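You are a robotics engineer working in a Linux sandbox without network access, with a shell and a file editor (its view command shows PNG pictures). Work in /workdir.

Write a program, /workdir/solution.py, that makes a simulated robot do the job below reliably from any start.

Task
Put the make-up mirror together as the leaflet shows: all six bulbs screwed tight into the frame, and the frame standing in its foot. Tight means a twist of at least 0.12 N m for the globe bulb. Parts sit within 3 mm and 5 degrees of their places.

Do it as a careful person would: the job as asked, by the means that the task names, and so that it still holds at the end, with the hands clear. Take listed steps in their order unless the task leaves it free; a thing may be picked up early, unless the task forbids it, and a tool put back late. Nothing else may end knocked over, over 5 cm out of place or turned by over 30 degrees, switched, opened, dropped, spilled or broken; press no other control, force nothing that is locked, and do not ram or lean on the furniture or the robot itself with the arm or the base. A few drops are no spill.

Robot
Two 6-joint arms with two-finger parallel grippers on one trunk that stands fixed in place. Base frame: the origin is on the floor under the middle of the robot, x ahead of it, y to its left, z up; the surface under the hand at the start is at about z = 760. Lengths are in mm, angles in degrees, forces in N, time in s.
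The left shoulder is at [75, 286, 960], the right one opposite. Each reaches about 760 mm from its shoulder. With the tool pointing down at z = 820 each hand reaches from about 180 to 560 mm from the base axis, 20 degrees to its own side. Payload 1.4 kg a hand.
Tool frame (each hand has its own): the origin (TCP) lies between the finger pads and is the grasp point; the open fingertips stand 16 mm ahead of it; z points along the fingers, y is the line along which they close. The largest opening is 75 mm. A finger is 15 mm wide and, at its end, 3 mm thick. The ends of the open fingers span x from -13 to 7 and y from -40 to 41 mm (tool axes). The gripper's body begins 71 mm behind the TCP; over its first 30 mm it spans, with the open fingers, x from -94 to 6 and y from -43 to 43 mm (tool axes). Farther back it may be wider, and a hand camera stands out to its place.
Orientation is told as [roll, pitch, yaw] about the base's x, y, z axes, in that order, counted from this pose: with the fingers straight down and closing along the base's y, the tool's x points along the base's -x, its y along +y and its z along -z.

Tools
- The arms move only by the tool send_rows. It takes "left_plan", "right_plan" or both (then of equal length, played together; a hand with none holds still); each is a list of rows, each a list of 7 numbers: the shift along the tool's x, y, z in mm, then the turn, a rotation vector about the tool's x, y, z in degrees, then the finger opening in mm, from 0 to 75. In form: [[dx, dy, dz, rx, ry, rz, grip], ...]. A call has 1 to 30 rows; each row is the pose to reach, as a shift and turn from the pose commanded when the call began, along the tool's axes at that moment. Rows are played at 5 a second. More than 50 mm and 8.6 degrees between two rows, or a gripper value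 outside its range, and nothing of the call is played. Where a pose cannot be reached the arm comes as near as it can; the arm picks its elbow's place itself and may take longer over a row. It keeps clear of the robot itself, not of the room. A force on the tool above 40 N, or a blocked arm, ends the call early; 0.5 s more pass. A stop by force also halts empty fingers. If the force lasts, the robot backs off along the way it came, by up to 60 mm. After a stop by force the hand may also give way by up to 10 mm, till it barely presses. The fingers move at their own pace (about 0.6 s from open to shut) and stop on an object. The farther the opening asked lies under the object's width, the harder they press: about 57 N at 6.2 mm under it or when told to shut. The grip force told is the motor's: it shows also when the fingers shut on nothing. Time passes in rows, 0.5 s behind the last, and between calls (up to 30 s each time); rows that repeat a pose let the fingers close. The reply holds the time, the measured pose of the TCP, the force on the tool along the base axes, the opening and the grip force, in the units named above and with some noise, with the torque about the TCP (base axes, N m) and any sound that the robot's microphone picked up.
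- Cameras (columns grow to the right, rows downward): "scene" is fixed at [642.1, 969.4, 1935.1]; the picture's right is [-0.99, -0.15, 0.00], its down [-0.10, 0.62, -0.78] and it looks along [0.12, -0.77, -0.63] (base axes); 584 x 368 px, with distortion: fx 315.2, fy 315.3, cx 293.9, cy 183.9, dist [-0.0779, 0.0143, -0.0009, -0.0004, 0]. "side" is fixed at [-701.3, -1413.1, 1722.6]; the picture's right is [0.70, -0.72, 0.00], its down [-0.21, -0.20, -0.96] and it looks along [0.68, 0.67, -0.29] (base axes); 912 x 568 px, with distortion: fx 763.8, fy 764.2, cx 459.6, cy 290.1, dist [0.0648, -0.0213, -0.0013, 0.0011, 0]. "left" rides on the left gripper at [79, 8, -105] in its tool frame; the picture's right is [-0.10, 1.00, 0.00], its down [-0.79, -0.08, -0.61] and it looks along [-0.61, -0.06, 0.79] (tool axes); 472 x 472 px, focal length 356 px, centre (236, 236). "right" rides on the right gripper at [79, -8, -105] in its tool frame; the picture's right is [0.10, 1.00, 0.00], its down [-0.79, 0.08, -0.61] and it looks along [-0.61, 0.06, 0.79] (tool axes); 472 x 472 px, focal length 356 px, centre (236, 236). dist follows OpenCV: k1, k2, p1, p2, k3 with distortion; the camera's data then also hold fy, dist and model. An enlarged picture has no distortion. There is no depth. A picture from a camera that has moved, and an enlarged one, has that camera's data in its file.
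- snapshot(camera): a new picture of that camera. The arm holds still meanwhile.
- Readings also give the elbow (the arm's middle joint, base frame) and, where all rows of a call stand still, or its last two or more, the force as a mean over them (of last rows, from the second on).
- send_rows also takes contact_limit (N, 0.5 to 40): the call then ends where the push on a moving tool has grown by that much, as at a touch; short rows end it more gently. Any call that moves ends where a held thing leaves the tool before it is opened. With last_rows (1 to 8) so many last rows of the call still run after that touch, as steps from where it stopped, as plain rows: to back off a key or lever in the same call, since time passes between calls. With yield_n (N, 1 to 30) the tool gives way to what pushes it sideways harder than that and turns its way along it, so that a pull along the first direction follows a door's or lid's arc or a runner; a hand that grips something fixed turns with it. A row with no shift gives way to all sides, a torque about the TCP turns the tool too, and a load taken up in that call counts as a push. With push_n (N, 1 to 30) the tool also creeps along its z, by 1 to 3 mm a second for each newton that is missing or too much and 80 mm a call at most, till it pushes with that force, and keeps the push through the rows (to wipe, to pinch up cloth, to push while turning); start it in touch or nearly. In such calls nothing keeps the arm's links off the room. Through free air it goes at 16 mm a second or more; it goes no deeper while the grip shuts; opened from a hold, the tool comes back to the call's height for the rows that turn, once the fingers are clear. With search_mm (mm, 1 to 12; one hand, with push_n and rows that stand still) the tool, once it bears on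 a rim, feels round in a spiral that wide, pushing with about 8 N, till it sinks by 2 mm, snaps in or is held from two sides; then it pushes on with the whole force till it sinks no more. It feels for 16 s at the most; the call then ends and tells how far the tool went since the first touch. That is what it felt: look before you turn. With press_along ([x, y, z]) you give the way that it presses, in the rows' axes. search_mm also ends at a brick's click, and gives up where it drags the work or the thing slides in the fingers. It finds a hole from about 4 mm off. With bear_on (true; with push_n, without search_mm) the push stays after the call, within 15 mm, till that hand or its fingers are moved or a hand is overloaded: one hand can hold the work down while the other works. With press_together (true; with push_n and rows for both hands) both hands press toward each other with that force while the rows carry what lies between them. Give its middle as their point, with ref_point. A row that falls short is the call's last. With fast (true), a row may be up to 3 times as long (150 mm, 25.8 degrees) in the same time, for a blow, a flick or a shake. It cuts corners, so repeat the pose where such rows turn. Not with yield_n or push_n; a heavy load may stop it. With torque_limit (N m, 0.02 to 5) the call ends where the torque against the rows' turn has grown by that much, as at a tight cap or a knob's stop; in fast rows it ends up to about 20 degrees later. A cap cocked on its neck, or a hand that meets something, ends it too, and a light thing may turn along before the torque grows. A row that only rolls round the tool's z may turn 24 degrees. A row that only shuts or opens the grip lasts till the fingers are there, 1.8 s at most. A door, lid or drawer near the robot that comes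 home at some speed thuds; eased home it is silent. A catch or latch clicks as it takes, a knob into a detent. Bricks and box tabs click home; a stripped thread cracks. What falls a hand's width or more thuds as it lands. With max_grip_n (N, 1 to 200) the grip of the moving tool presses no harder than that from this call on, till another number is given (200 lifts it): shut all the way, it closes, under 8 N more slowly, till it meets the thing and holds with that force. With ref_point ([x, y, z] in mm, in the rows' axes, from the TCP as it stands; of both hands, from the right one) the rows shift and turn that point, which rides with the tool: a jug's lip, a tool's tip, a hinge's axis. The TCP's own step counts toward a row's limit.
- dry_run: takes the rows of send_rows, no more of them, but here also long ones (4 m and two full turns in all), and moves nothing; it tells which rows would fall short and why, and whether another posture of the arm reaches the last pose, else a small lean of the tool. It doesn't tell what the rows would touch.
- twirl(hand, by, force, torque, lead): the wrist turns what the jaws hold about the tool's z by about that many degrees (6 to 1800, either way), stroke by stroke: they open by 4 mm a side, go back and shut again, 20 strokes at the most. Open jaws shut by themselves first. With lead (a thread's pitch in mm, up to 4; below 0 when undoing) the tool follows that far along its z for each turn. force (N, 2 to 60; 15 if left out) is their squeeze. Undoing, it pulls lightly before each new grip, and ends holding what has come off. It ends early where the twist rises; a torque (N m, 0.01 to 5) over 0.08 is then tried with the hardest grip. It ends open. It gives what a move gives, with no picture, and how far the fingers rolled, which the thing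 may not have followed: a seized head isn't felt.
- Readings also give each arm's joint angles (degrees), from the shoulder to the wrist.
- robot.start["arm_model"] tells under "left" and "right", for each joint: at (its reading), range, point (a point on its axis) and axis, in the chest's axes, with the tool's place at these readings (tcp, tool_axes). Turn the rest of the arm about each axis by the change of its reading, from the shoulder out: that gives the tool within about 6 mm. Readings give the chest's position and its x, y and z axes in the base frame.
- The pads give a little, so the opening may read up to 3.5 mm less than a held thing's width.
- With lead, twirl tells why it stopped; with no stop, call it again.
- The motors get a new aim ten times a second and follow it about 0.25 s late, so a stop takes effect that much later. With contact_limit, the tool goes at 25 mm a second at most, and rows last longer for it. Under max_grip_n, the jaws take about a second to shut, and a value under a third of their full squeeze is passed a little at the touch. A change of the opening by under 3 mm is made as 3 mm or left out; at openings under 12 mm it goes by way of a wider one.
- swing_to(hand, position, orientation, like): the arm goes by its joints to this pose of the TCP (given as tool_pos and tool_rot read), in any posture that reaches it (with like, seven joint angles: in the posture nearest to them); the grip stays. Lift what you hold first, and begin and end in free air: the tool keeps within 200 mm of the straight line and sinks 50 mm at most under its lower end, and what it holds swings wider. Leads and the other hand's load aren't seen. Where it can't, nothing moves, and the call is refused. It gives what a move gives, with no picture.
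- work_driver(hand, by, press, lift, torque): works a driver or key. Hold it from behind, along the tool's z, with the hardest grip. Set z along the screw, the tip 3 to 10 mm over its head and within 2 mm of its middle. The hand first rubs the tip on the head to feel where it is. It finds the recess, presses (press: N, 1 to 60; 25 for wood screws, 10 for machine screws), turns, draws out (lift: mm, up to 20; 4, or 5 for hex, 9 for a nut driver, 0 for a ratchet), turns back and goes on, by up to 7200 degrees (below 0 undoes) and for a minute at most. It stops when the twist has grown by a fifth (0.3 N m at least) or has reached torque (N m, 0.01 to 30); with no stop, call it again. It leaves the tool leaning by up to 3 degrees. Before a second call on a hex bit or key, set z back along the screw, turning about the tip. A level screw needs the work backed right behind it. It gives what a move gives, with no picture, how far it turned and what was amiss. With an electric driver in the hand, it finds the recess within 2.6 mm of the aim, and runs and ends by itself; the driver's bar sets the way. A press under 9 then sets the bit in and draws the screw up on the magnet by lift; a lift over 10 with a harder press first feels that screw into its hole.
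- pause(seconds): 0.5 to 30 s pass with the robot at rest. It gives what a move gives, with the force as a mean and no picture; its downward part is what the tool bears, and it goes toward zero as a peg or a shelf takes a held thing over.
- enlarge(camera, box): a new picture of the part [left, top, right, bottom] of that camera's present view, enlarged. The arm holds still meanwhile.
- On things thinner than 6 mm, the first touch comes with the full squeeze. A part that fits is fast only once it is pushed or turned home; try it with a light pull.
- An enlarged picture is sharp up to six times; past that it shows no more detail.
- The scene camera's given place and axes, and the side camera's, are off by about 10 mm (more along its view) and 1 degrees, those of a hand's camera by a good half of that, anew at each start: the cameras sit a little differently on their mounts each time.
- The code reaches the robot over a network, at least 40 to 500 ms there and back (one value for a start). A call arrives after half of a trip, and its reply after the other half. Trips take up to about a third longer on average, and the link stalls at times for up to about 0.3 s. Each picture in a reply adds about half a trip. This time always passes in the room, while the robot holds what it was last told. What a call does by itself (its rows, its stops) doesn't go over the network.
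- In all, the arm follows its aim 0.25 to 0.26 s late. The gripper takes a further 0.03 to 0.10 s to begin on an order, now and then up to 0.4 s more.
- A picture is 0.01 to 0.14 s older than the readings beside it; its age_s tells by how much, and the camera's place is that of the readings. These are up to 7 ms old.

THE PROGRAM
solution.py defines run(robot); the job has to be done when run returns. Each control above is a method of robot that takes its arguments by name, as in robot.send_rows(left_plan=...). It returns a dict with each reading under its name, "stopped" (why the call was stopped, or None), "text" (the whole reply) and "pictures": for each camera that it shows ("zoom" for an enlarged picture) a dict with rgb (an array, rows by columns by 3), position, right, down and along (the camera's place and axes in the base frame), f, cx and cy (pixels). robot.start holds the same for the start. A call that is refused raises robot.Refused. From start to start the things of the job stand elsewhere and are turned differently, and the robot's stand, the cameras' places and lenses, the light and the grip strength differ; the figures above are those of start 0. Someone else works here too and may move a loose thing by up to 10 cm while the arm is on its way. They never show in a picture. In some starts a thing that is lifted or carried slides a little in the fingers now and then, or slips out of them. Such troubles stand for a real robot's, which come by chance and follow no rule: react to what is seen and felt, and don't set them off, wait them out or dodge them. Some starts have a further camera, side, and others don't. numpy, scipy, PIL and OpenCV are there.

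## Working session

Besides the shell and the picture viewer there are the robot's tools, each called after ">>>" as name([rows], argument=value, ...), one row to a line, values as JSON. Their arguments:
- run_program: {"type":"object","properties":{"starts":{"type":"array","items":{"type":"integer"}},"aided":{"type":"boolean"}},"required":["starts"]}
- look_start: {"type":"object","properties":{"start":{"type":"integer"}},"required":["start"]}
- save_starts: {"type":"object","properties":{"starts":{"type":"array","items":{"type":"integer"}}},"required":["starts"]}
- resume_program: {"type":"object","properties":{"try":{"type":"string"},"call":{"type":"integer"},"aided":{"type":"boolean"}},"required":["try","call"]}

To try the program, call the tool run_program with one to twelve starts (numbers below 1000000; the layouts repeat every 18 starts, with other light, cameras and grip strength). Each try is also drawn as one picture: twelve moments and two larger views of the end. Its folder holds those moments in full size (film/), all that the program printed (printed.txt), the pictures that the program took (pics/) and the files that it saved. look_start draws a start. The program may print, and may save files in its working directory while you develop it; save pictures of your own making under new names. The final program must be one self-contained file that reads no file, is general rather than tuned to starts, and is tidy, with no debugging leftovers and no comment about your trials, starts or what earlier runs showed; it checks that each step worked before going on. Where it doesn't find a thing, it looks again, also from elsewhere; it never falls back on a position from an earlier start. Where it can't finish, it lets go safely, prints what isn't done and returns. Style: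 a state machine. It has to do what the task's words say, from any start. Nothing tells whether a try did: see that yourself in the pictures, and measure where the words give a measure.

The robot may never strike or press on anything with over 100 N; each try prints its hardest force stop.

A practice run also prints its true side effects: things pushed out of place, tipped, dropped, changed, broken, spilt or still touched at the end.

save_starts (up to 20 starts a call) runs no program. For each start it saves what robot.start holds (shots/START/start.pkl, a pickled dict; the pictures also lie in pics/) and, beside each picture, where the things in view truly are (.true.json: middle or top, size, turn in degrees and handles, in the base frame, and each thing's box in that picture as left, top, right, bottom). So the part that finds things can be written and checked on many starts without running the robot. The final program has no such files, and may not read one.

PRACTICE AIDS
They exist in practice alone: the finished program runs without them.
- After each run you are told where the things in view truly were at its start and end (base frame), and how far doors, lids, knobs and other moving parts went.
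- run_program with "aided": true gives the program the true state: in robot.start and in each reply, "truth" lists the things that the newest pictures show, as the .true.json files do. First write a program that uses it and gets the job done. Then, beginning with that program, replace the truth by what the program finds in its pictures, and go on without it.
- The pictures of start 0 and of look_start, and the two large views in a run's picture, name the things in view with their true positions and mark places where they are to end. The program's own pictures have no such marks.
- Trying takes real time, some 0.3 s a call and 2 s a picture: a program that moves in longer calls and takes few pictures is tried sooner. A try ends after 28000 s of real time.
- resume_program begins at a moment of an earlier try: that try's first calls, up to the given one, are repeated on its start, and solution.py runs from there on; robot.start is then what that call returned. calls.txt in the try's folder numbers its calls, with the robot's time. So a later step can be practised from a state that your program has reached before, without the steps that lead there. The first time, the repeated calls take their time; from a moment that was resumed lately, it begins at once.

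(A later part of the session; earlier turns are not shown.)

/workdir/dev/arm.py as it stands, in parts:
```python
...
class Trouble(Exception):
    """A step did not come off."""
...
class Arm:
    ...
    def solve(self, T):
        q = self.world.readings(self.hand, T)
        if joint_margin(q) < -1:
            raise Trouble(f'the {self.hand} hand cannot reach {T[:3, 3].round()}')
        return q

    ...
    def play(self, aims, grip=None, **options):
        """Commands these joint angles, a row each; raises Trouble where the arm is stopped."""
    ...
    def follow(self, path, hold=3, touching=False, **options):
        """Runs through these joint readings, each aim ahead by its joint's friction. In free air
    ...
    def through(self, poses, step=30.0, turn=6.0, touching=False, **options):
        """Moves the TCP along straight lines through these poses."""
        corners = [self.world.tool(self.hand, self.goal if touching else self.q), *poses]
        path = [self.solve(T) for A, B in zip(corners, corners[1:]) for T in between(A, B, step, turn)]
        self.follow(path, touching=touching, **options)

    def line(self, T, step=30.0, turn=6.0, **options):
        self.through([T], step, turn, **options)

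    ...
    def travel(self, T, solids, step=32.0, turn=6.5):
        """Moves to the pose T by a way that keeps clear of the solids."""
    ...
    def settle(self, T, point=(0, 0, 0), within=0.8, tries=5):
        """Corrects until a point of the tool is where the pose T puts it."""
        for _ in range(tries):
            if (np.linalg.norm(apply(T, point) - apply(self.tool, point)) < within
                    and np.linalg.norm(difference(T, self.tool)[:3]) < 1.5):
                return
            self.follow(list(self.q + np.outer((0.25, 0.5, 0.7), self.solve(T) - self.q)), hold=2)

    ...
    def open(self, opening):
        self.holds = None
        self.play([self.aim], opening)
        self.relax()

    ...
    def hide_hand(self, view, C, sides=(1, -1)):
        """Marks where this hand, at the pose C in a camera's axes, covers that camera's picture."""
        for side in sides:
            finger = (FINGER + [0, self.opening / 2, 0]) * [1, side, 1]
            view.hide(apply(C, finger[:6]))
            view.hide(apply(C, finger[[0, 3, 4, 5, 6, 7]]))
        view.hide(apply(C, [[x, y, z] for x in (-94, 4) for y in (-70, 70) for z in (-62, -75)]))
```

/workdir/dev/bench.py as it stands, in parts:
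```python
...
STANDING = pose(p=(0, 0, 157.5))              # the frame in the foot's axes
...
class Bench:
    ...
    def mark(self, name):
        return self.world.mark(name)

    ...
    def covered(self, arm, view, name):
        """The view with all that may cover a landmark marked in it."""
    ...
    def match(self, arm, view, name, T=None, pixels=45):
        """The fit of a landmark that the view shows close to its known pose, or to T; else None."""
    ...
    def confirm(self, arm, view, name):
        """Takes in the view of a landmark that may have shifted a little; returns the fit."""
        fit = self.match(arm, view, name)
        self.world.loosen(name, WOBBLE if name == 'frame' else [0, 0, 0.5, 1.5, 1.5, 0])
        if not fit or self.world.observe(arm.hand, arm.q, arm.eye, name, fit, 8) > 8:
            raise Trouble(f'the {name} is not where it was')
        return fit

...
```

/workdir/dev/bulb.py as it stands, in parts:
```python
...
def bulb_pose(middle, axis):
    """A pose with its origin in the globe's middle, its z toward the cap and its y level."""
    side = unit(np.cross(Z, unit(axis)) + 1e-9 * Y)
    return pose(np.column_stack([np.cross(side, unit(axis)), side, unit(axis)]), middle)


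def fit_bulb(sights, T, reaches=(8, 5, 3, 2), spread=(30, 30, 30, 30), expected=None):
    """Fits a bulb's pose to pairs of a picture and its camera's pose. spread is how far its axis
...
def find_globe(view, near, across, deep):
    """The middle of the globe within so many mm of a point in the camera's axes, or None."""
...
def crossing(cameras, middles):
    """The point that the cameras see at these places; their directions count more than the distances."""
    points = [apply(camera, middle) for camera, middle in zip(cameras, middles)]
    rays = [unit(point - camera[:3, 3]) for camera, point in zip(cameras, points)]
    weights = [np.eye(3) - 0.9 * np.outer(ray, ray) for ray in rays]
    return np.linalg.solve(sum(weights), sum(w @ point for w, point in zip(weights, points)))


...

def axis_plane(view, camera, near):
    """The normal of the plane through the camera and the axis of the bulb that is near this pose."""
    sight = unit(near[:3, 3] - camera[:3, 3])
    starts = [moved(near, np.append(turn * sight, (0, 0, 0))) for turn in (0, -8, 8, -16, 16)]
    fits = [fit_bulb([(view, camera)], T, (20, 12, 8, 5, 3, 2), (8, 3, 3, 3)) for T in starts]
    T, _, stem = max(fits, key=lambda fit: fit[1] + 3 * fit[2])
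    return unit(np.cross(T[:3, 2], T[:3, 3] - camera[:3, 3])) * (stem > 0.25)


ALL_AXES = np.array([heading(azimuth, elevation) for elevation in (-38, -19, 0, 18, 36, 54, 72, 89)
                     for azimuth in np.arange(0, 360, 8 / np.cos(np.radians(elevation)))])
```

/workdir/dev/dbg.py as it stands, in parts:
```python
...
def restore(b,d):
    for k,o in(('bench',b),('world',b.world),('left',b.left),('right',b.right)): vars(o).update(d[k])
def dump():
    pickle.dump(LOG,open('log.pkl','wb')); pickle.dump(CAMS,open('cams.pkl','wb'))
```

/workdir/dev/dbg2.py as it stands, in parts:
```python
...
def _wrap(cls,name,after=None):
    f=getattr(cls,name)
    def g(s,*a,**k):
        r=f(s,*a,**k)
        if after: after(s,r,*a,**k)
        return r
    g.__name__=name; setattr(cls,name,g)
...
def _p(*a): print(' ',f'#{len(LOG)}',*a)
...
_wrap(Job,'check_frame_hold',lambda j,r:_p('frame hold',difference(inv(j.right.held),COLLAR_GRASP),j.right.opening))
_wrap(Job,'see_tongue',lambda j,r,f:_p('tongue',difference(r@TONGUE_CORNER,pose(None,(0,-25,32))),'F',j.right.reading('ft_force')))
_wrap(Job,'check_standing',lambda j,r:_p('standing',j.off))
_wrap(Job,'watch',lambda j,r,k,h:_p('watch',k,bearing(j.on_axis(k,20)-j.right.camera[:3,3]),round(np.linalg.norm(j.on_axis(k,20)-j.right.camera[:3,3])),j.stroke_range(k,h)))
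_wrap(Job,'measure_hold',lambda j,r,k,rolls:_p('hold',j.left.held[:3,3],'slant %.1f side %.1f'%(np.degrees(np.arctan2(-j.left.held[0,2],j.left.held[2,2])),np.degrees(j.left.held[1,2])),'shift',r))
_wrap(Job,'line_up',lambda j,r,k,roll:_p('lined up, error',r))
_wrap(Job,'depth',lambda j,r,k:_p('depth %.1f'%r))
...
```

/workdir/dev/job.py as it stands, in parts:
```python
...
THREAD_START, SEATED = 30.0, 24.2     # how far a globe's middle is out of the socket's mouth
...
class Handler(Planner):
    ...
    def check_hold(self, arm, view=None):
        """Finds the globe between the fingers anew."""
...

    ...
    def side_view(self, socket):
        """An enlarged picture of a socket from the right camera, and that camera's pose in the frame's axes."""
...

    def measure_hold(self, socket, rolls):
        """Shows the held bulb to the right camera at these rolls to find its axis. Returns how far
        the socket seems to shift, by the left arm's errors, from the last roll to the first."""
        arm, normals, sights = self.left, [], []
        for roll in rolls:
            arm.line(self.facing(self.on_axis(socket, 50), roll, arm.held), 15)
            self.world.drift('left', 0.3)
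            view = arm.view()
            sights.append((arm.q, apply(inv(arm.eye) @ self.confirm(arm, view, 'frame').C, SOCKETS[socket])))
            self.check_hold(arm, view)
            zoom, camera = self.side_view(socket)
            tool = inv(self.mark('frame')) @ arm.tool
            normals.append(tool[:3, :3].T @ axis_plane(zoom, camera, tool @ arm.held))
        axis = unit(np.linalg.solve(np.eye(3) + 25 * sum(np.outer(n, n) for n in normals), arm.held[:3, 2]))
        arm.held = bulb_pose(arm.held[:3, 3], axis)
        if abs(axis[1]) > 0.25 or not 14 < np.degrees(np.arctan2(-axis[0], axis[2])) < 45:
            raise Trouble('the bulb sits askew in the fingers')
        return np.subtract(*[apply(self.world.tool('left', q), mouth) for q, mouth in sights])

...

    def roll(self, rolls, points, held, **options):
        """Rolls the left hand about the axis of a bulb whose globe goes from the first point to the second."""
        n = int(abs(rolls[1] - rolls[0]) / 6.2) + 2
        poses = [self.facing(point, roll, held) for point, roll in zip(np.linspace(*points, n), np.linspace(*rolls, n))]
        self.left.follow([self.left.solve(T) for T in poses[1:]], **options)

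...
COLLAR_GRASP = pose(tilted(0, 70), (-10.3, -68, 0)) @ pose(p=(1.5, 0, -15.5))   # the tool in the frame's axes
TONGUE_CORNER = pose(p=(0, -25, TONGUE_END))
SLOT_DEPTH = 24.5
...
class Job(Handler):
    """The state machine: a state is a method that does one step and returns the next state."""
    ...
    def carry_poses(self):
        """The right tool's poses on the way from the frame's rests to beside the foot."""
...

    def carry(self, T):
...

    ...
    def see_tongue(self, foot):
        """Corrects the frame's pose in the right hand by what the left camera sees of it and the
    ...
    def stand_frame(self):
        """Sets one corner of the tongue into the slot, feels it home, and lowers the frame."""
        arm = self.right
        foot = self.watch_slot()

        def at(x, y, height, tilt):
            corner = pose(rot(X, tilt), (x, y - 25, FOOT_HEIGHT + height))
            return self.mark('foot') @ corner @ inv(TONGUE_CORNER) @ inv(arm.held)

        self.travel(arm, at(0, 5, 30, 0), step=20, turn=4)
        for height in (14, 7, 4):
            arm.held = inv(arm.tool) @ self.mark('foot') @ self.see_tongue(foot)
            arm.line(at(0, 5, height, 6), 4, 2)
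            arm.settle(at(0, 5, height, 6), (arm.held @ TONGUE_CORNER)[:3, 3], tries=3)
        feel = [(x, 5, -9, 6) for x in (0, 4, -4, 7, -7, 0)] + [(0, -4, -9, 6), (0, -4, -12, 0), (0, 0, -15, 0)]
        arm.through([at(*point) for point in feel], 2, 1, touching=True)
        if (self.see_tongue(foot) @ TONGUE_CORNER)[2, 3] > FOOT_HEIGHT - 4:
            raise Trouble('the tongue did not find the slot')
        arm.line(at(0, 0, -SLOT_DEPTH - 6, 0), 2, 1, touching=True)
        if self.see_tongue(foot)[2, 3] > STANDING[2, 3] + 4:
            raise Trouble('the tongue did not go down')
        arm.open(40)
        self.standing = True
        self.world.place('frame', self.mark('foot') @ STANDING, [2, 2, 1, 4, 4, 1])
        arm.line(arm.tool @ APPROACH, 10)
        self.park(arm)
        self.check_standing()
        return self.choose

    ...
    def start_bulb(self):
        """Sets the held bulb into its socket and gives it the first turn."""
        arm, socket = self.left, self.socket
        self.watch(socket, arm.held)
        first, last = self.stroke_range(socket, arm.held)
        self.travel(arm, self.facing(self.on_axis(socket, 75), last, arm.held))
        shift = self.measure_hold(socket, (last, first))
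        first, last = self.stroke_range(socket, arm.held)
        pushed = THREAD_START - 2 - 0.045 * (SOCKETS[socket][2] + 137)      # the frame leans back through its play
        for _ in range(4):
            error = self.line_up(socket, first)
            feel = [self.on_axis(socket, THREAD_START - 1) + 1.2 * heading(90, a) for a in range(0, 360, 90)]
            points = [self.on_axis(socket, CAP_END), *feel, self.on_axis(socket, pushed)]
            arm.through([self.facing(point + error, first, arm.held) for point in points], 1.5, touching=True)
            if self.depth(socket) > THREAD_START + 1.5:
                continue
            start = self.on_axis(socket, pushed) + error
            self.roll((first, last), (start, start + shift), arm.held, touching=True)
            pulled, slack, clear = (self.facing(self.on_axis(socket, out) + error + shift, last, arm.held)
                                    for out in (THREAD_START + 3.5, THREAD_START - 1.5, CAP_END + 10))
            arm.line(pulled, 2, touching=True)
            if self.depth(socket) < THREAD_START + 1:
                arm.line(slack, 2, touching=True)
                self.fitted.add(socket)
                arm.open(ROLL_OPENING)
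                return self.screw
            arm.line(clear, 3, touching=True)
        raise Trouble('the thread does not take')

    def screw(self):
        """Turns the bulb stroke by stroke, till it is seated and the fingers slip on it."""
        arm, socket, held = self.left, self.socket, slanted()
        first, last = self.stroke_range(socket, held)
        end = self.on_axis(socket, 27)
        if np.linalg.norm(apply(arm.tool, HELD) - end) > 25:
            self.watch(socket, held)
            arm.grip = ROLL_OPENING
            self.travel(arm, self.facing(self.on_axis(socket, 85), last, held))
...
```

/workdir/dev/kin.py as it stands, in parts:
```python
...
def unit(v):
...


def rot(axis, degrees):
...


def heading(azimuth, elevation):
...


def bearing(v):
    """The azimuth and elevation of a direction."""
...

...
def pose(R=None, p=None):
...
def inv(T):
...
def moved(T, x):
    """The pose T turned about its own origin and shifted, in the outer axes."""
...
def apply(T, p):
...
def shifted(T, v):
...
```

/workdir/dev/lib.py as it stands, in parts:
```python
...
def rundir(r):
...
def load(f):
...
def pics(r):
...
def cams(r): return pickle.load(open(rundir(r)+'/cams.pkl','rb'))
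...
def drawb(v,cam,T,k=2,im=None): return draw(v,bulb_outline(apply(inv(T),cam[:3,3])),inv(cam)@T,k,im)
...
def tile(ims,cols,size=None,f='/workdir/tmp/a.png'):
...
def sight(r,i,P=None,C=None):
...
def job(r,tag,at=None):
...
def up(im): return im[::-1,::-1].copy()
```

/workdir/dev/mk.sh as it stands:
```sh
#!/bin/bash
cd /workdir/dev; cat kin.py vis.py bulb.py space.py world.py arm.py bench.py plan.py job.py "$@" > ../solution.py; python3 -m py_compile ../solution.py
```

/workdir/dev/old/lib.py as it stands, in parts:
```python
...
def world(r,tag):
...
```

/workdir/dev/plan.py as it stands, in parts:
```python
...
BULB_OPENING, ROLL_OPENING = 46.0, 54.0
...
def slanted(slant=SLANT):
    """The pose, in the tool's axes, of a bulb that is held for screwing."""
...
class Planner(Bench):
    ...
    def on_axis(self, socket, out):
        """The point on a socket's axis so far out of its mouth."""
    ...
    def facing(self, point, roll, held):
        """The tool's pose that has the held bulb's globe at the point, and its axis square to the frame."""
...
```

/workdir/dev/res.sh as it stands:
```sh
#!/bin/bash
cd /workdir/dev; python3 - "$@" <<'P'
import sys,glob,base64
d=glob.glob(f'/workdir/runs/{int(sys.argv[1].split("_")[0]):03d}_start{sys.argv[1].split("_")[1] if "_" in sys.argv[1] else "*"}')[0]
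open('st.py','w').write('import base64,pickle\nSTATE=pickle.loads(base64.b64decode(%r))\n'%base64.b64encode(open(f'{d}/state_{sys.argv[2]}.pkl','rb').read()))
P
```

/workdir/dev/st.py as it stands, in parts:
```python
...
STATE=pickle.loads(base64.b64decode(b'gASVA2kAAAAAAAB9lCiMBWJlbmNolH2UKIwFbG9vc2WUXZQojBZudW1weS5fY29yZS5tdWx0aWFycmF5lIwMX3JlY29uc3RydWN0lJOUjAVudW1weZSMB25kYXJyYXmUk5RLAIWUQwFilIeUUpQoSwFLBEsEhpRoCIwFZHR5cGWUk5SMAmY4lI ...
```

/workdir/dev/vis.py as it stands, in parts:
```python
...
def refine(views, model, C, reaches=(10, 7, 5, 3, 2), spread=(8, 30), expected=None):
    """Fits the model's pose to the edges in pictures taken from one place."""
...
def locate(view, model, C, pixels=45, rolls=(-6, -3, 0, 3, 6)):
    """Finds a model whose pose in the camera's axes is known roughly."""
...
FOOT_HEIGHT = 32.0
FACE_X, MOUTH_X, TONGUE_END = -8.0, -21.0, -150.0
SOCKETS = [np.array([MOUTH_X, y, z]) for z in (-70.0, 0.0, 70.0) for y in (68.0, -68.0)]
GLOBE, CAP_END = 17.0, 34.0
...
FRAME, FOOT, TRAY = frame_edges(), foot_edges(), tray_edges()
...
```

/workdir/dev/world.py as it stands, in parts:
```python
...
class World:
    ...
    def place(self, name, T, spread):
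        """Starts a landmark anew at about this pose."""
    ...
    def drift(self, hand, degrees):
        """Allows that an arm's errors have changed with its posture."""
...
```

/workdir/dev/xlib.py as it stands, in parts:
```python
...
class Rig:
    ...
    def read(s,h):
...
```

View /workdir/tmp/a.png

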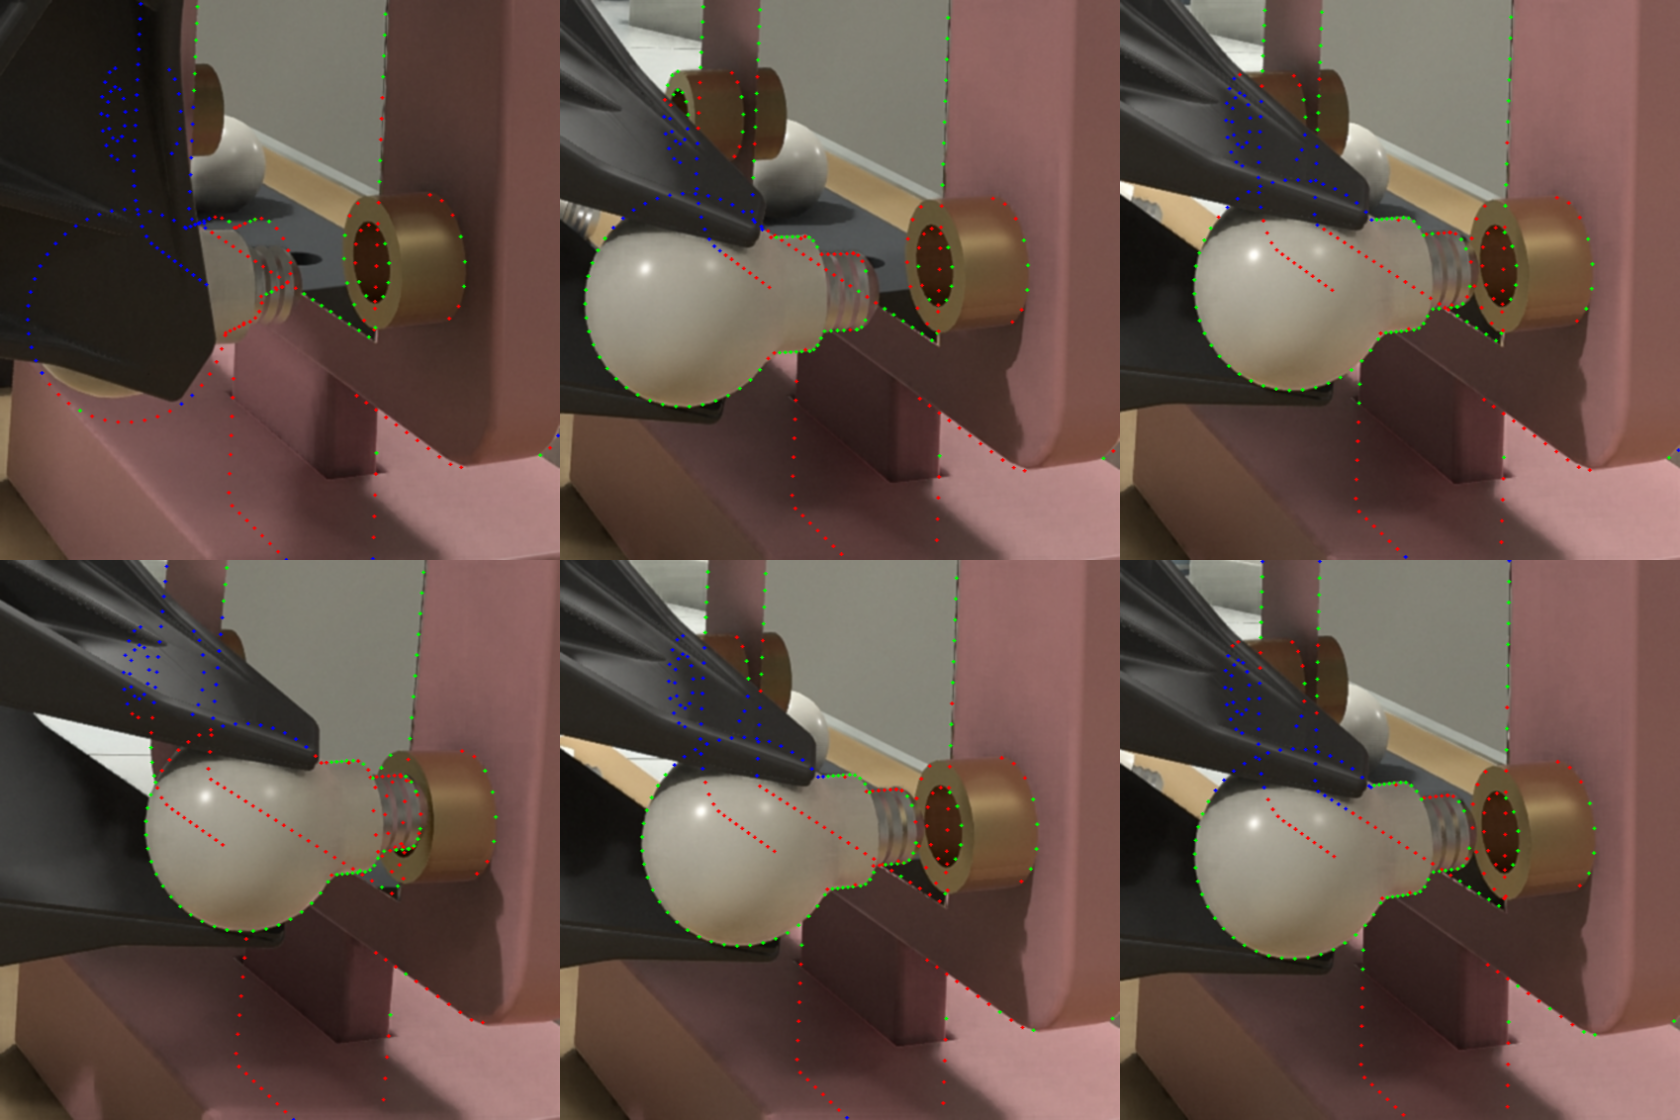

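```bash
cd /workdir/dev; cat > e18.py <<'E'

def run_up(a,T,onward,least=1.0,n=5,hold=3):
    q=a.solve(T); d=a.solve(onward)-q
    back=q-np.where(d<0,-1,1)*np.maximum(abs(d),least)
    a.follow([*np.linspace(a.goal,back,3)[1:],*np.linspace(back,q,n)],touching=True,hold=hold)
    miss=q-a.q; a.sag=a.sag+miss
    return miss
def trial(a,T,way,point,tag):
    a.line(shifted(T,-12*way),10)
    for k in range(3):
        m=run_up(a,T,shifted(T,10*way)); print(tag,k,apply(a.tool,point)-apply(T,point),m)
    for s in (4,12):
        a.line(shifted(T,s*way),2,touching=True); print(tag,'on',s,apply(a.tool,point)-apply(shifted(T,s*way),point),a.goal-a.q)
def run(robot):
    j=Job(robot); restore(j,STATE); a=j.right
    def at(x,y,h,t): return j.mark('foot')@pose(rot(X,t),(x,y-25,32+h))@inv(TONGUE_CORNER)@inv(a.held)
    pt=(a.held@TONGUE_CORNER)[:3,3]
    j.travel(a,at(0,5,45,6),step=20,turn=4)
    trial(a,at(0,5,30,6),-Z,pt,'frame'); trial(a,at(-30,-20,40,6),-Z,pt,'frame2')
    j.carry(j.carry_poses()[-1]); a=j.left; h=slanted(); pt=apply(h,34*Z)
    j.world.place('frame',j.mark('foot')@STANDING,[1]*6)
    for k in (0,4):
        T=j.facing(j.on_axis(k,55),-70,h); j.travel(a,shifted(T,-20*X)); trial(a,T,X,pt,'bulb%d'%k)
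    dump()
E
./res.sh 31_2 168; ./mk.sh dbg.py st.py e18.py
```

```text
(no output)
```

>>> resume_program(try="031_start2", call=168)

```text
start 2: the program crashed; ended at 444 s after 15 calls; force stops 0; side effects: glam frame is still touched; picture: runs/032_start2/film.png
truly, at the start (base frame, mm): pink mirror frame middle [515.0, -208.0, 818.0], turned 180.0 degrees; globe bulb middle [404.0, 41.0, 783.0], turned -90.0 degrees; globe bulb middle [500.0, 386.0, 783.0], turned 53.0 degrees; globe bulb middle [400.0, 176.0, 785.0], turned 44.0 degrees; globe bulb middle [427.0, 316.0, 785.0], turned -50.0 degrees; globe bulb middle [477.0, 58.0, 786.0], turned -58.0 degrees; globe bulb middle [460.0, 130.0, 786.0], turned 111.0 degrees; mirror kit board middle [515.0, 30.0, 782.0], turned -90.0 degrees; pink mirror foot middle [575.0, 30.0, 785.0], turned -90.0 degrees
truly, at the end (base frame, mm): pink mirror frame middle [553.0, -120.0, 954.0], turned -91.0 degrees; globe bulb middle [558.0, 253.0, 800.0], turned 31.0 degrees; globe bulb middle [500.0, 386.0, 783.0], turned 53.0 degrees; globe bulb middle [482.0, 311.0, 800.0], turned -130.0 degrees; globe bulb middle [427.0, 316.0, 785.0], turned -50.0 degrees; globe bulb middle [553.0, 311.0, 800.0], turned -22.0 degrees; globe bulb middle [489.0, 253.0, 800.0], turned 34.0 degrees; pink mirror foot middle [575.0, 30.0, 785.0], turned -90.0 degrees; mirror kit board middle [515.0, 30.0, 782.0], turned -90.0 degrees; mirror kit leaflet middle [743.0, 30.0, 893.0], turned -90.0 degrees; eye pencil middle [869.0, -68.0, 835.0], turned -89.0 degrees; lip crayon middle [894.0, -67.0, 827.0], turned -91.0 degrees; blusher brush middle [914.0, -71.0, 833.0], turned -89.0 degrees; slim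 lipstick cap middle [886.0, 7.0, 828.0], turned 170.0 degrees; liner brush middle [945.0, -84.0, 847.0], turned -89.0 degrees
frame 0 [ 1.65 -2.06  1.95] [ 0.16 -0.01  0.6  -0.65 -0.13  0.16]
frame 1 [-1.51 -0.77 -0.79] [ 0.07  0.06  0.11 -0.59  0.1  -0.2 ]
frame 2 [0.54 1.01 0.27] [-0.1  -0.09  0.04  0.21 -0.09  0.03]
frame on 4 [-0.2   1.15  0.6 ] [-0.14  0.14 -0.38  0.55 -0.06  0.06]
frame on 12 [-0.62  0.74  0.54] [-0.14  0.23 -0.5   0.58 -0.07  0.09]
frame2 0 [ 0.73 -1.66  0.47] [ 0.01 -0.03  0.27 -0.37 -0.36  0.03]
frame2 1 [-0.74  0.64 -0.26] [ 0.13 -0.01  0.12 -0.28  0.42 -0.1 ]
frame2 2 [ 0.62 -0.77 -0.92] [ 0.09 -0.05 -0.27  0.47  0.07  0.19]
frame2 on 4 [0.68 0.45 1.08] [-0.1   0.    0.08  0.13 -0.13  0.18]
frame2 on 12 [-0.11  2.7   1.08] [-0.18  0.    0.05  0.02 -0.17 -0.53]
Traceback (most recent call last):
  File "solution.py", line 1894, in run
    T=j.facing(j.on_axis(k,55),-70,h); j.travel(a,shifted(T,-20*X)); trial(a,T,X,pt,'bulb%d'%k)
                                       ~~~~~~~~^^^^^^^^^^^^^^^^^^^^
  File "solution.py", line 1063, in travel
    arm.travel(T, self.solids(arm), **options)
    ~~~~~~~~~~^^^^^^^^^^^^^^^^^^^^^^^^^^^^^^^^
  File "solution.py", line 924, in travel
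    a, b = self.q, self.solve(T)
                   ~~~~~~~~~~^^^
  File "solution.py", line 855, in solve
    raise Trouble(f'the {self.hand} hand cannot reach {T[:3, 3].round()}')
<run_path>.Trouble: the left hand cannot reach [464. 109. 856.]
```

```bash
cd /workdir/dev; cat > e19.py <<'E'

def run(robot):
    j=Job(robot); restore(j,STATE); a=j.right
    def at(x,y,h,t): return j.mark('foot')@pose(rot(X,t),(x,y-25,32+h))@inv(TONGUE_CORNER)@inv(a.held)
    j.travel(a,at(0,5,60,6),step=20,turn=4)
    R=[]
    for a in (j.right,j.left):
        a0=a.aim.copy(); rec=[]
        for s in [*np.arange(0,1.61,0.1),*np.arange(1.5,-0.61,-0.1)]:
            a.play([a0+s*np.array([1,-1,1,-1,1,1])]); rec.append((s,*((a.q-a0)*[1,-1,1,-1,1,1])))
        R.append(rec)
    pickle.dump(R,open('rec.pkl','wb'))
E
./mk.sh dbg.py st.py e19.py
```

```text
(no output)
```

>>> resume_program(try="031_start2", call=168)

```text
start 2: the program ran to its end; ended at 492 s after 79 calls; force stops 0; side effects: glam frame is still touched; picture: runs/033_start2/film.png
truly, at the start (base frame, mm): pink mirror frame middle [515.0, -208.0, 818.0], turned 180.0 degrees; globe bulb middle [404.0, 41.0, 783.0], turned -90.0 degrees; globe bulb middle [500.0, 386.0, 783.0], turned 53.0 degrees; globe bulb middle [400.0, 176.0, 785.0], turned 44.0 degrees; globe bulb middle [427.0, 316.0, 785.0], turned -50.0 degrees; globe bulb middle [477.0, 58.0, 786.0], turned -58.0 degrees; globe bulb middle [460.0, 130.0, 786.0], turned 111.0 degrees; mirror kit board middle [515.0, 30.0, 782.0], turned -90.0 degrees; pink mirror foot middle [575.0, 30.0, 785.0], turned -90.0 degrees
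truly, at the end (base frame, mm): pink mirror frame middle [570.0, 28.0, 986.0], turned -89.0 degrees; globe bulb middle [558.0, 253.0, 800.0], turned 31.0 degrees; globe bulb middle [500.0, 386.0, 783.0], turned 53.0 degrees; globe bulb middle [482.0, 311.0, 800.0], turned -130.0 degrees; globe bulb middle [427.0, 316.0, 785.0], turned -50.0 degrees; globe bulb middle [553.0, 311.0, 800.0], turned -22.0 degrees; globe bulb middle [489.0, 253.0, 800.0], turned 34.0 degrees; pink mirror foot middle [575.0, 30.0, 785.0], turned -90.0 degrees; mirror kit leaflet middle [743.0, 30.0, 893.0], turned -90.0 degrees; mirror kit board middle [515.0, 30.0, 782.0], turned -90.0 degrees; eye pencil middle [869.0, -68.0, 835.0], turned -89.0 degrees; slim lipstick cap middle [886.0, 7.0, 828.0], turned 170.0 degrees; lip crayon middle [894.0, -67.0, 827.0], turned -91.0 degrees; blusher brush middle [914.0, -71.0, 833.0], turned -89.0 degrees; lipstick cap middle [913.0, 27.0, 814.0], turned 176.0 degrees; liner brush middle [945.0, -84.0, 847.0], turned -89.0 degrees
```

```bash
cd /workdir/dev; python3 - <<'E'
import pickle,numpy as np,cv2
R=pickle.load(open('../runs/033_start2/rec.pkl','rb'))
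im=np.full((640,1560,3),255,np.uint8)
for r,rec in enumerate(R):
    rec=np.array(rec)
    for j in range(6):
        o=np.array([70+260*j,210+320*r]); f=lambda x,y:tuple((o+[x*100,-y*100]).astype(int).tolist())
        cv2.line(im,f(-.6,-.6),f(1.6,1.6),(200,200,200)); cv2.putText(im,f'{"RL"[r]} J{j+1}',f(-.5,1.6),0,.6,(0,0,0))
        for k in range(len(rec)):
            cv2.circle(im,f(rec[k,0],rec[k,j+1]),3,(255,0,0) if k<17 else (0,0,255),-1)
cv2.imwrite('../tmp/a.png',im)
E
```

```text
(no output)
```

View /workdir/tmp/a.png

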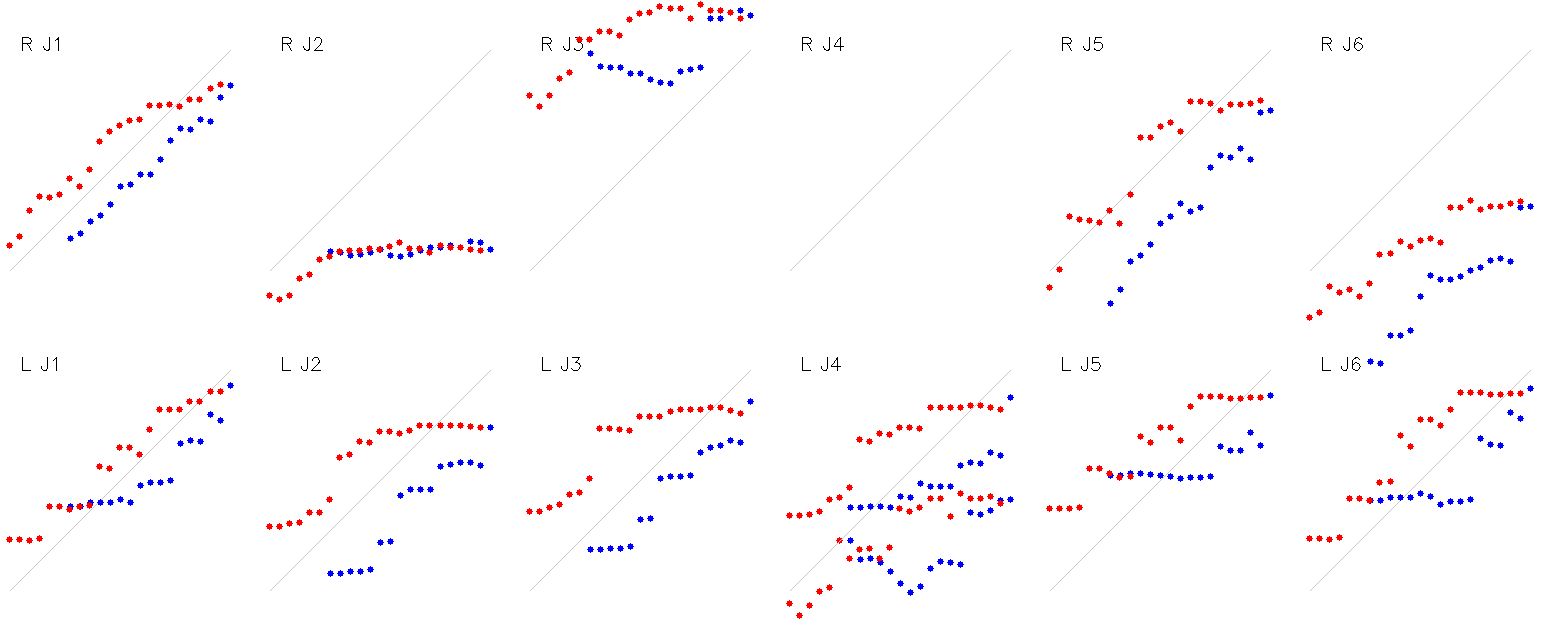

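```bash
cd /workdir/dev
cat > t16.py <<'E'
from lib import *
import lib
data=[]
r='31_2'; P=pics(r); C=cams(r); j=job(r,341)
for i in (328,451):
    if i==451: j=job(r,464)
    j.link.now=j.L[i-1]; v,cam=sight(r,i-1,P,C); z,_=sight(r,i,P,C)
    fit=locate(j.covered(j.right,v,'frame'),FRAME,inv(cam)@j.mark('frame')); Cf=refine([j.covered(j.right,e,'frame') for e in(v,z)],FRAME,fit.C,(4,3,2,2)).C
    tool=inv(j.mark('frame'))@j.left.tool; j.left.hide_hand(z,Cf@tool,[np.sign(inv(Cf@tool)[1,3])]); data.append((z,inv(Cf),1))
r='24'; P=pics(r); C=cams(r); j=job(r,sorted(glob.glob(rundir(r)+'/state_*'))[0].split('state_')[1][:-4]) if 0 else None
print(glob.glob(rundir(r)+'/state_*'),[(i,P[i][0][-12:]) for i in P if 'zoom' in P[i][0]])
for z,cam,k in data:
    m=apply(cam,find_globe(z,apply(inv(cam),SOCKETS[k]-29*X),6,4))
    for spread in (8,20):
        T,g,s=fit_bulb([(z,cam)],bulb_pose(m,X),(12,8,5,3,2),(spread,1,1,1)); print(T[:3,3]-SOCKETS[k],bearing(T[:3,2]),g,s)
ims=[]
for z,cam,k in data:
    m=apply(cam,find_globe(z,apply(inv(cam),SOCKETS[k]-29*X),6,4)); T,g,s=fit_bulb([(z,cam)],bulb_pose(m,X),(12,8,5,3,2),(8,1,1,1))
    ims.append(up(drawb(z,cam,T,2)))
tile(ims,2,800)
E
python3 t16.py
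```

```text
['/workdir/runs/024_start0/state_end.pkl'] [(7, '255_zoom.png'), (27, '277_zoom.png'), (47, '298_zoom.png'), (67, '320_zoom.png'), (87, '341_zoom.png')]
[-28.62   1.71  -1.17] [ 7.76 -3.16] 0.8846153846153846 0.45454545454545453
[-28.61   1.7   -1.16] [ 7.94 -3.17] 0.9230769230769231 0.36363636363636365
[-28.96   0.94   0.12] [-2.8   0.84] 0.9166666666666666 0.7368421052631579
[-28.96   0.97   0.12] [-2.95  0.89] 0.9166666666666666 0.7
```

View /workdir/tmp/a.png

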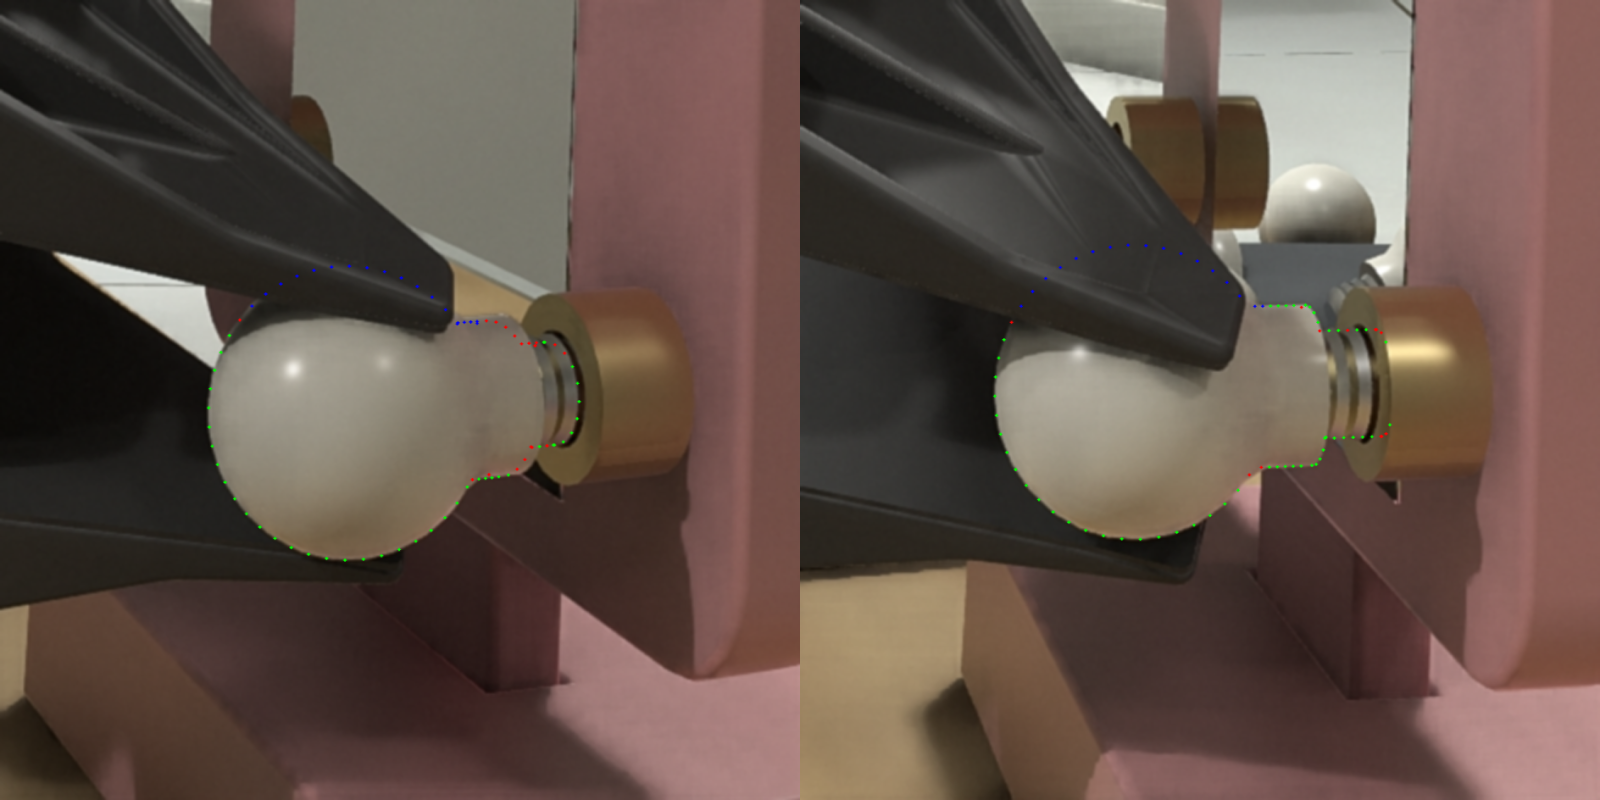

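```bash
cd /workdir/dev; cat > ed.py <<'E'
def sub(f,a,b,n=1):
    s=open(f).read(); assert s.count(a)>=1,(f,a); open(f,'w').write(s.replace(a,b) if n==0 else s.replace(a,b,n))
def cut(f,a,z,new):
    s=open(f).read(); i=s.index(a); j=s.index(z,i) if z else len(s); open(f,'w').write(s[:i]+new+s[j:])
E
python3 - <<'E'
from ed import *
cut('bulb.py','def axis_plane','ALL_AXES =','''def side_axis(view, camera, near):
    """The axis of a bulb near this pose that is seen from its side. Its lean toward the camera
    shows less well, so half of that is taken from near."""
    sight, axis = unit(near[:3, 3] - camera[:3, 3]), near[:3, 2]
    starts = [moved(near, np.append(turn * sight, (0, 0, 0))) for turn in (0, -8, 8, -16, 16)]
    fits = [fit_bulb([(view, camera)], T, (12, 8, 5, 3, 2), (8, 1, 1, 1)) for T in starts]
    T, _, stem = max(fits, key=lambda fit: fit[2])
    normal = unit(np.cross(T[:3, 2], sight))
    return unit(T[:3, 2] + axis - normal * (normal @ axis)) if stem > 0.45 else axis


''')
cut('job.py','    def measure_hold','    def roll(','''    def roll_shift(self, socket, first, last):
        """How far a socket seems to shift, by the left arm's errors, from the first roll to the last."""
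        arm, sights = self.left, []
        for roll in (last, first):
            arm.line(self.facing(self.on_axis(socket, 50), roll, arm.held), 15)
            self.world.drift('left', 0.3)
            view = arm.view()
            sights.append((arm.q, apply(inv(arm.eye) @ self.confirm(arm, view, 'frame').C, SOCKETS[socket])))
            self.check_hold(arm, view)
        return np.subtract(*[apply(self.world.tool('left', q), mouth) for q, mouth in sights])

    def see_bulb(self, socket, with_axis=False):
        """The held bulb's pose in the frame's axes, from both hand cameras; corrects its pose in the hand."""
        arm, view = self.left, self.left.view()
        self.check_hold(arm, view)
        fit = self.match(arm, view, 'frame', pixels=30)
        zoom, camera = self.side_view(socket)
        middle = fit and find_globe(zoom, apply(inv(camera) @ inv(fit.C) @ arm.eye, arm.held[:3, 3]), 9, 4)
        if middle is None:
            raise Trouble('the bulb is not to be seen before its socket')
        to_tool = (inv(arm.tool) @ self.right.camera @ inv(camera))[:3, :3]
        seen = crossing([inv(fit.C), camera], [apply(arm.eye, arm.held[:3, 3]), middle])
        axis = to_tool.T @ arm.held[:3, 2]
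        if with_axis:
            axis = side_axis(zoom, camera, bulb_pose(apply(camera, middle), axis))
        arm.held = bulb_pose(apply(inv(arm.eye) @ fit.C, seen), to_tool @ axis)
        if abs(arm.held[1, 2]) > 0.25 or not 14 < np.degrees(np.arctan2(-arm.held[0, 2], arm.held[2, 2])) < 45:
            raise Trouble('the bulb sits askew in the fingers')
        return bulb_pose(seen, axis)

    def line_up(self, socket, roll):
        """Brings the cap's tip just before the socket's mouth. Returns the left arm's error there."""
        arm, error = self.left, np.zeros(3)
        arm.line(self.facing(self.on_axis(socket, 48), roll, arm.held), 4, 3)
        for k in range(4):
            B = self.see_bulb(socket, with_axis=k == 0)
            error = apply(arm.tool, arm.held[:3, 3]) - apply(self.mark('frame'), B[:3, 3])
            if k and np.linalg.norm((apply(B, CAP_END * Z) - SOCKETS[socket])[1:]) < 1.5:
                break
            T = self.facing(self.on_axis(socket, CAP_END + 5) + error, roll, arm.held)
            arm.line(T, 4, 3)
            arm.settle(T, apply(arm.held, CAP_END * Z), 1.0, 3)
        return error

    def feel_in(self, socket, roll, point):
        """Presses the globe toward the point and circles it. Returns the point, corrected, at which
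        the cap went in up to its thread, or None."""
        arm, held = self.left, self.left.held
        for radius in (0, 2, 3, 3):
            circle = [point + radius * heading(90, a) for a in range(0, 361, 45)] if radius else []
            arm.through([self.facing(p, roll, held) for p in [point, *circle, point]], 2, touching=True)
            B = self.see_bulb(socket)
            if B[0, 3] > MOUTH_X - THREAD_START - 0.3:
                return point - self.mark('frame')[:3, 1:3] @ (B[:3, 3] - SOCKETS[socket])[1:] / 2
            point = point - self.mark('frame')[:3, 1:3] @ (apply(B, CAP_END * Z) - SOCKETS[socket])[1:]
        return None

''')
cut('job.py','        shift = self.measure_hold','    def screw(','''        shift = self.roll_shift(socket, first, last)
        pushed = THREAD_START - 2 - 0.045 * (SOCKETS[socket][2] + 137)      # the frame leans back through its play
        for _ in range(3):
            error = self.line_up(socket, first)
            start = self.feel_in(socket, first, self.on_axis(socket, pushed) + error)
            if start is not None:
                break
            arm.line(shifted(arm.tool, self.on_axis(socket, 50) - self.on_axis(socket, pushed)), 4)
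            self.confirm(self.right, self.right.view(), 'frame')
        else:
            raise Trouble('the cap does not go into the socket')
        arm.holds = None
        self.fitted.add(socket)
        self.roll((first, last), (start, start + shift), arm.held, touching=True)
        eased = start + shift + self.on_axis(socket, THREAD_START - 2) - self.on_axis(socket, pushed)
        arm.line(self.facing(eased, last, arm.held), 2, touching=True)
        arm.open(ROLL_OPENING)
        return self.screw

''')
cut('job.py','        def at(x, y, height, tilt):','        arm.open(40)','''        def at(x, y, height, pitch, roll):
            corner = pose(rot(Y, pitch) @ rot(X, roll), (x - 5.4, y - 25, FOOT_HEIGHT + height))
            return self.mark('foot') @ corner @ inv(TONGUE_CORNER) @ inv(arm.held)

        self.travel(arm, at(4, 7, 30, -7, 6), step=20, turn=4)
        for height in (14, 5):
            arm.held = inv(arm.tool) @ self.mark('foot') @ self.see_tongue(foot)
            arm.line(at(4, 7, height, -7, 6), 4, 2)
            arm.settle(at(4, 7, height, -7, 6), (arm.held @ TONGUE_CORNER)[:3, 3], 1.5, 3)
        x, y, height = apply(self.see_tongue(foot) @ TONGUE_CORNER, (5.4, 25, -FOOT_HEIGHT))
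        if abs(x - 4) > 4 or abs(y - 7) > 6:
            raise Trouble('the tongue is not over the slot')
        feel = [(4, 7, -9, -7, 6), (-4, 7, -9, -7, 6), (-3, 7, -12, -2, 6), (-1, -4, -12, 0, 6), (0, -4, -14, 0, 0), (0, 0, -16, 0, 0)]
        arm.through([at(*point) for point in feel], 2, 1, touching=True)
        if (self.see_tongue(foot) @ TONGUE_CORNER)[2, 3] > FOOT_HEIGHT - 4:
            raise Trouble('the tongue did not find the slot')
        arm.line(at(0, 0, -SLOT_DEPTH - 6, 0, 0), 2, 1, touching=True)
        if self.see_tongue(foot)[2, 3] > STANDING[2, 3] + 4:
            raise Trouble('the tongue did not go down')
''')
sub('job.py',"TONGUE_CORNER = pose(p=(0, -25, TONGUE_END))","TONGUE_CORNER = pose(p=(-5.4, -25, TONGUE_END))")
sub('job.py',"        x, y, height = apply(self.see_tongue(foot) @ TONGUE_CORNER, (5.4, 25, -FOOT_HEIGHT))","        x, y = (self.see_tongue(foot) @ TONGUE_CORNER)[:2, 3] + (5.4, 25)")
sub('dbg2.py',"pose(None,(0,-25,32))","pose(None,(-5.4,-25,32))")
cut('dbg2.py',"_wrap(Job,'measure_hold'","_wrap(Job,'line_up'","""_wrap(Job,'roll_shift',lambda j,r,k,a,b:_p('shift',r))
_wrap(Job,'see_bulb',lambda j,r,k,with_axis=0:_p('bulb',r[:3,3]-SOCKETS[k],'tip',(apply(r,34*Z)-SOCKETS[k])[1:],'hold',j.left.held[:3,3],'slant %.1f side %.1f'%(np.degrees(np.arctan2(-j.left.held[0,2],j.left.held[2,2])),np.degrees(j.left.held[1,2]))))
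""")
E
./res.sh 31_2 168; ./mk.sh dbg.py st.py dbg2.py
```

```text
(no output)
```

>>> resume_program(try="031_start2", call=168)

```text
start 2: the program ran to its end; ended at 727 s after 185 calls; force stops 0; side effects: none; picture: runs/034_start2/film.png
truly, at the start (base frame, mm): pink mirror frame middle [515.0, -208.0, 818.0], turned 180.0 degrees; globe bulb middle [404.0, 41.0, 783.0], turned -90.0 degrees; globe bulb middle [500.0, 386.0, 783.0], turned 53.0 degrees; globe bulb middle [400.0, 176.0, 785.0], turned 44.0 degrees; globe bulb middle [427.0, 316.0, 785.0], turned -50.0 degrees; globe bulb middle [477.0, 58.0, 786.0], turned -58.0 degrees; globe bulb middle [460.0, 130.0, 786.0], turned 111.0 degrees; mirror kit board middle [515.0, 30.0, 782.0], turned -90.0 degrees; pink mirror foot middle [575.0, 30.0, 785.0], turned -90.0 degrees
truly, at the end (base frame, mm): pink mirror frame middle [505.0, -184.0, 818.0], turned -158.0 degrees; globe bulb middle [558.0, 253.0, 800.0], turned 31.0 degrees; globe bulb middle [500.0, 387.0, 783.0], turned 53.0 degrees; globe bulb middle [482.0, 311.0, 800.0], turned -124.0 degrees; globe bulb middle [427.0, 316.0, 785.0], turned -50.0 degrees; globe bulb middle [553.0, 311.0, 800.0], turned -23.0 degrees; globe bulb middle [489.0, 253.0, 800.0], turned 28.0 degrees; pink mirror foot middle [575.0, 30.0, 785.0], turned -90.0 degrees; mirror kit board middle [515.0, 30.0, 782.0], turned -90.0 degrees; mirror kit leaflet middle [743.0, 30.0, 893.0], turned -90.0 degrees
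ngue [ 5.98 -7.44  0.91  1.56 11.72 27.19] F [-3.2, -3.1, -2.3]
  #41 tongue [ 6.04 -7.04  0.35  3.69  8.65 12.93] F [-0.3, 1.0, -2.4]
  #44 tongue [ 6.21 -6.75  0.24  4.35  7.6   5.93] F [-0.6, 1.2, -0.3]
  #48 tongue [ 2.42 -2.02 -0.42 12.02  3.57  0.44] F [-5.0, -4.7, -1.3]
stand_frame: the tongue did not find the slot
recover call 216 t 487.9
  #54 frame hold [ 0.73  0.27 -0.67 -2.17  0.22 -0.55] 22.6
  #56 frame hold [ 0.73  1.28  0.11 -2.03 -0.13  0.68] 22.6
stand_frame call 226 t 503.5
  #64 tongue [ 5.84 -5.78  1.87 -5.22 12.25 25.58] F [-2.9, -4.4, -2.5]
  #70 tongue [ 5.96 -6.89  0.42  2.86  9.1  11.65] F [1.9, 2.4, -3.6]
  #76 tongue [ 6.24 -6.7   0.31  4.07  5.73  2.92] F [-1.5, -2.5, -2.7]
  #80 tongue [ 2.3  -1.9  -1.09 13.02  2.21 -0.01] F [-4.6, -4.7, -1.6]
stand_frame: the tongue did not find the slot
recover call 248 t 541.4
  #86 frame hold [ 0.83  1.09 -0.02 -1.86 -0.05  0.56] 22.6
  #88 frame hold [ 0.96  1.25  0.24 -1.9  -0.22  0.69] 22.6
stand_frame call 258 t 557.0
  #96 tongue [ 1.49 -3.97  1.84 -8.92  1.28 21.69] F [-4.6, -3.9, -2.6]
  #101 tongue [ 6.   -7.17  0.54  3.25  9.08 13.2 ] F [0.6, 0.9, -0.2]
  #104 tongue [ 6.49 -6.75  0.24  3.29  7.64  5.56] F [0.0, 1.8, 0.2]
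  #108 tongue [ 2.19 -1.96 -0.78 12.81  2.16  0.08] F [-5.0, -4.9, -0.5]
stand_frame: the tongue did not find the slot
recover call 276 t 588.4
  #114 frame hold [ 5.69 -1.91 -0.93 -2.58 -0.06 -0.35] 22.2
  #116 frame hold [ 5.66 -1.78 -0.7  -2.92 -0.18 -0.53] 22.2
stand_frame call 286 t 604.0
  #124 tongue [ 5.5  -6.53  0.7  -2.23 10.67 23.9 ] F [-2.8, -4.0, -0.9]
  #129 tongue [ 6.16 -7.11  0.53  3.54  9.42 14.73] F [0.3, 1.3, -1.0]
  #133 tongue [ 6.29 -6.51  0.25  3.52  5.74  3.92] F [-0.2, 1.0, -2.4]
  #137 tongue [ 2.1  -1.96 -0.89 14.14  0.88  0.19] F [-3.3, -4.2, -0.6]
stand_frame: the tongue did not find the slot
recover call 305 t 637.1
  #143 frame hold [ 5.9  -2.22 -0.62 -2.26 -0.18 -0.33] 22.2
  #145 frame hold [ 6.21 -2.17 -1.02 -2.6  -0.22 -0.45] 22.2
stand_frame call 315 t 653.0
  #153 tongue [ 5.53 -6.69  0.86 -0.36 10.86 25.91] F [-2.0, -3.1, -1.8]
  #158 tongue [ 6.12 -7.03  0.52  2.98  9.32 13.56] F [0.8, 0.5, -0.9]
  #161 tongue [ 6.42 -6.97  0.4   4.4   7.41  6.1 ] F [0.0, -0.3, 0.0]
  #165 tongue [ 2.14 -1.92 -0.66 12.59  2.38  0.44] F [-3.8, -4.5, -1.6]
stand_frame: the tongue did not find the slot
give_up call 333 t 684.6
Not done: the frame does not stand in its foot.
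Not done: 6 bulbs are not screwed tight, and the mirror is unchecked.
```

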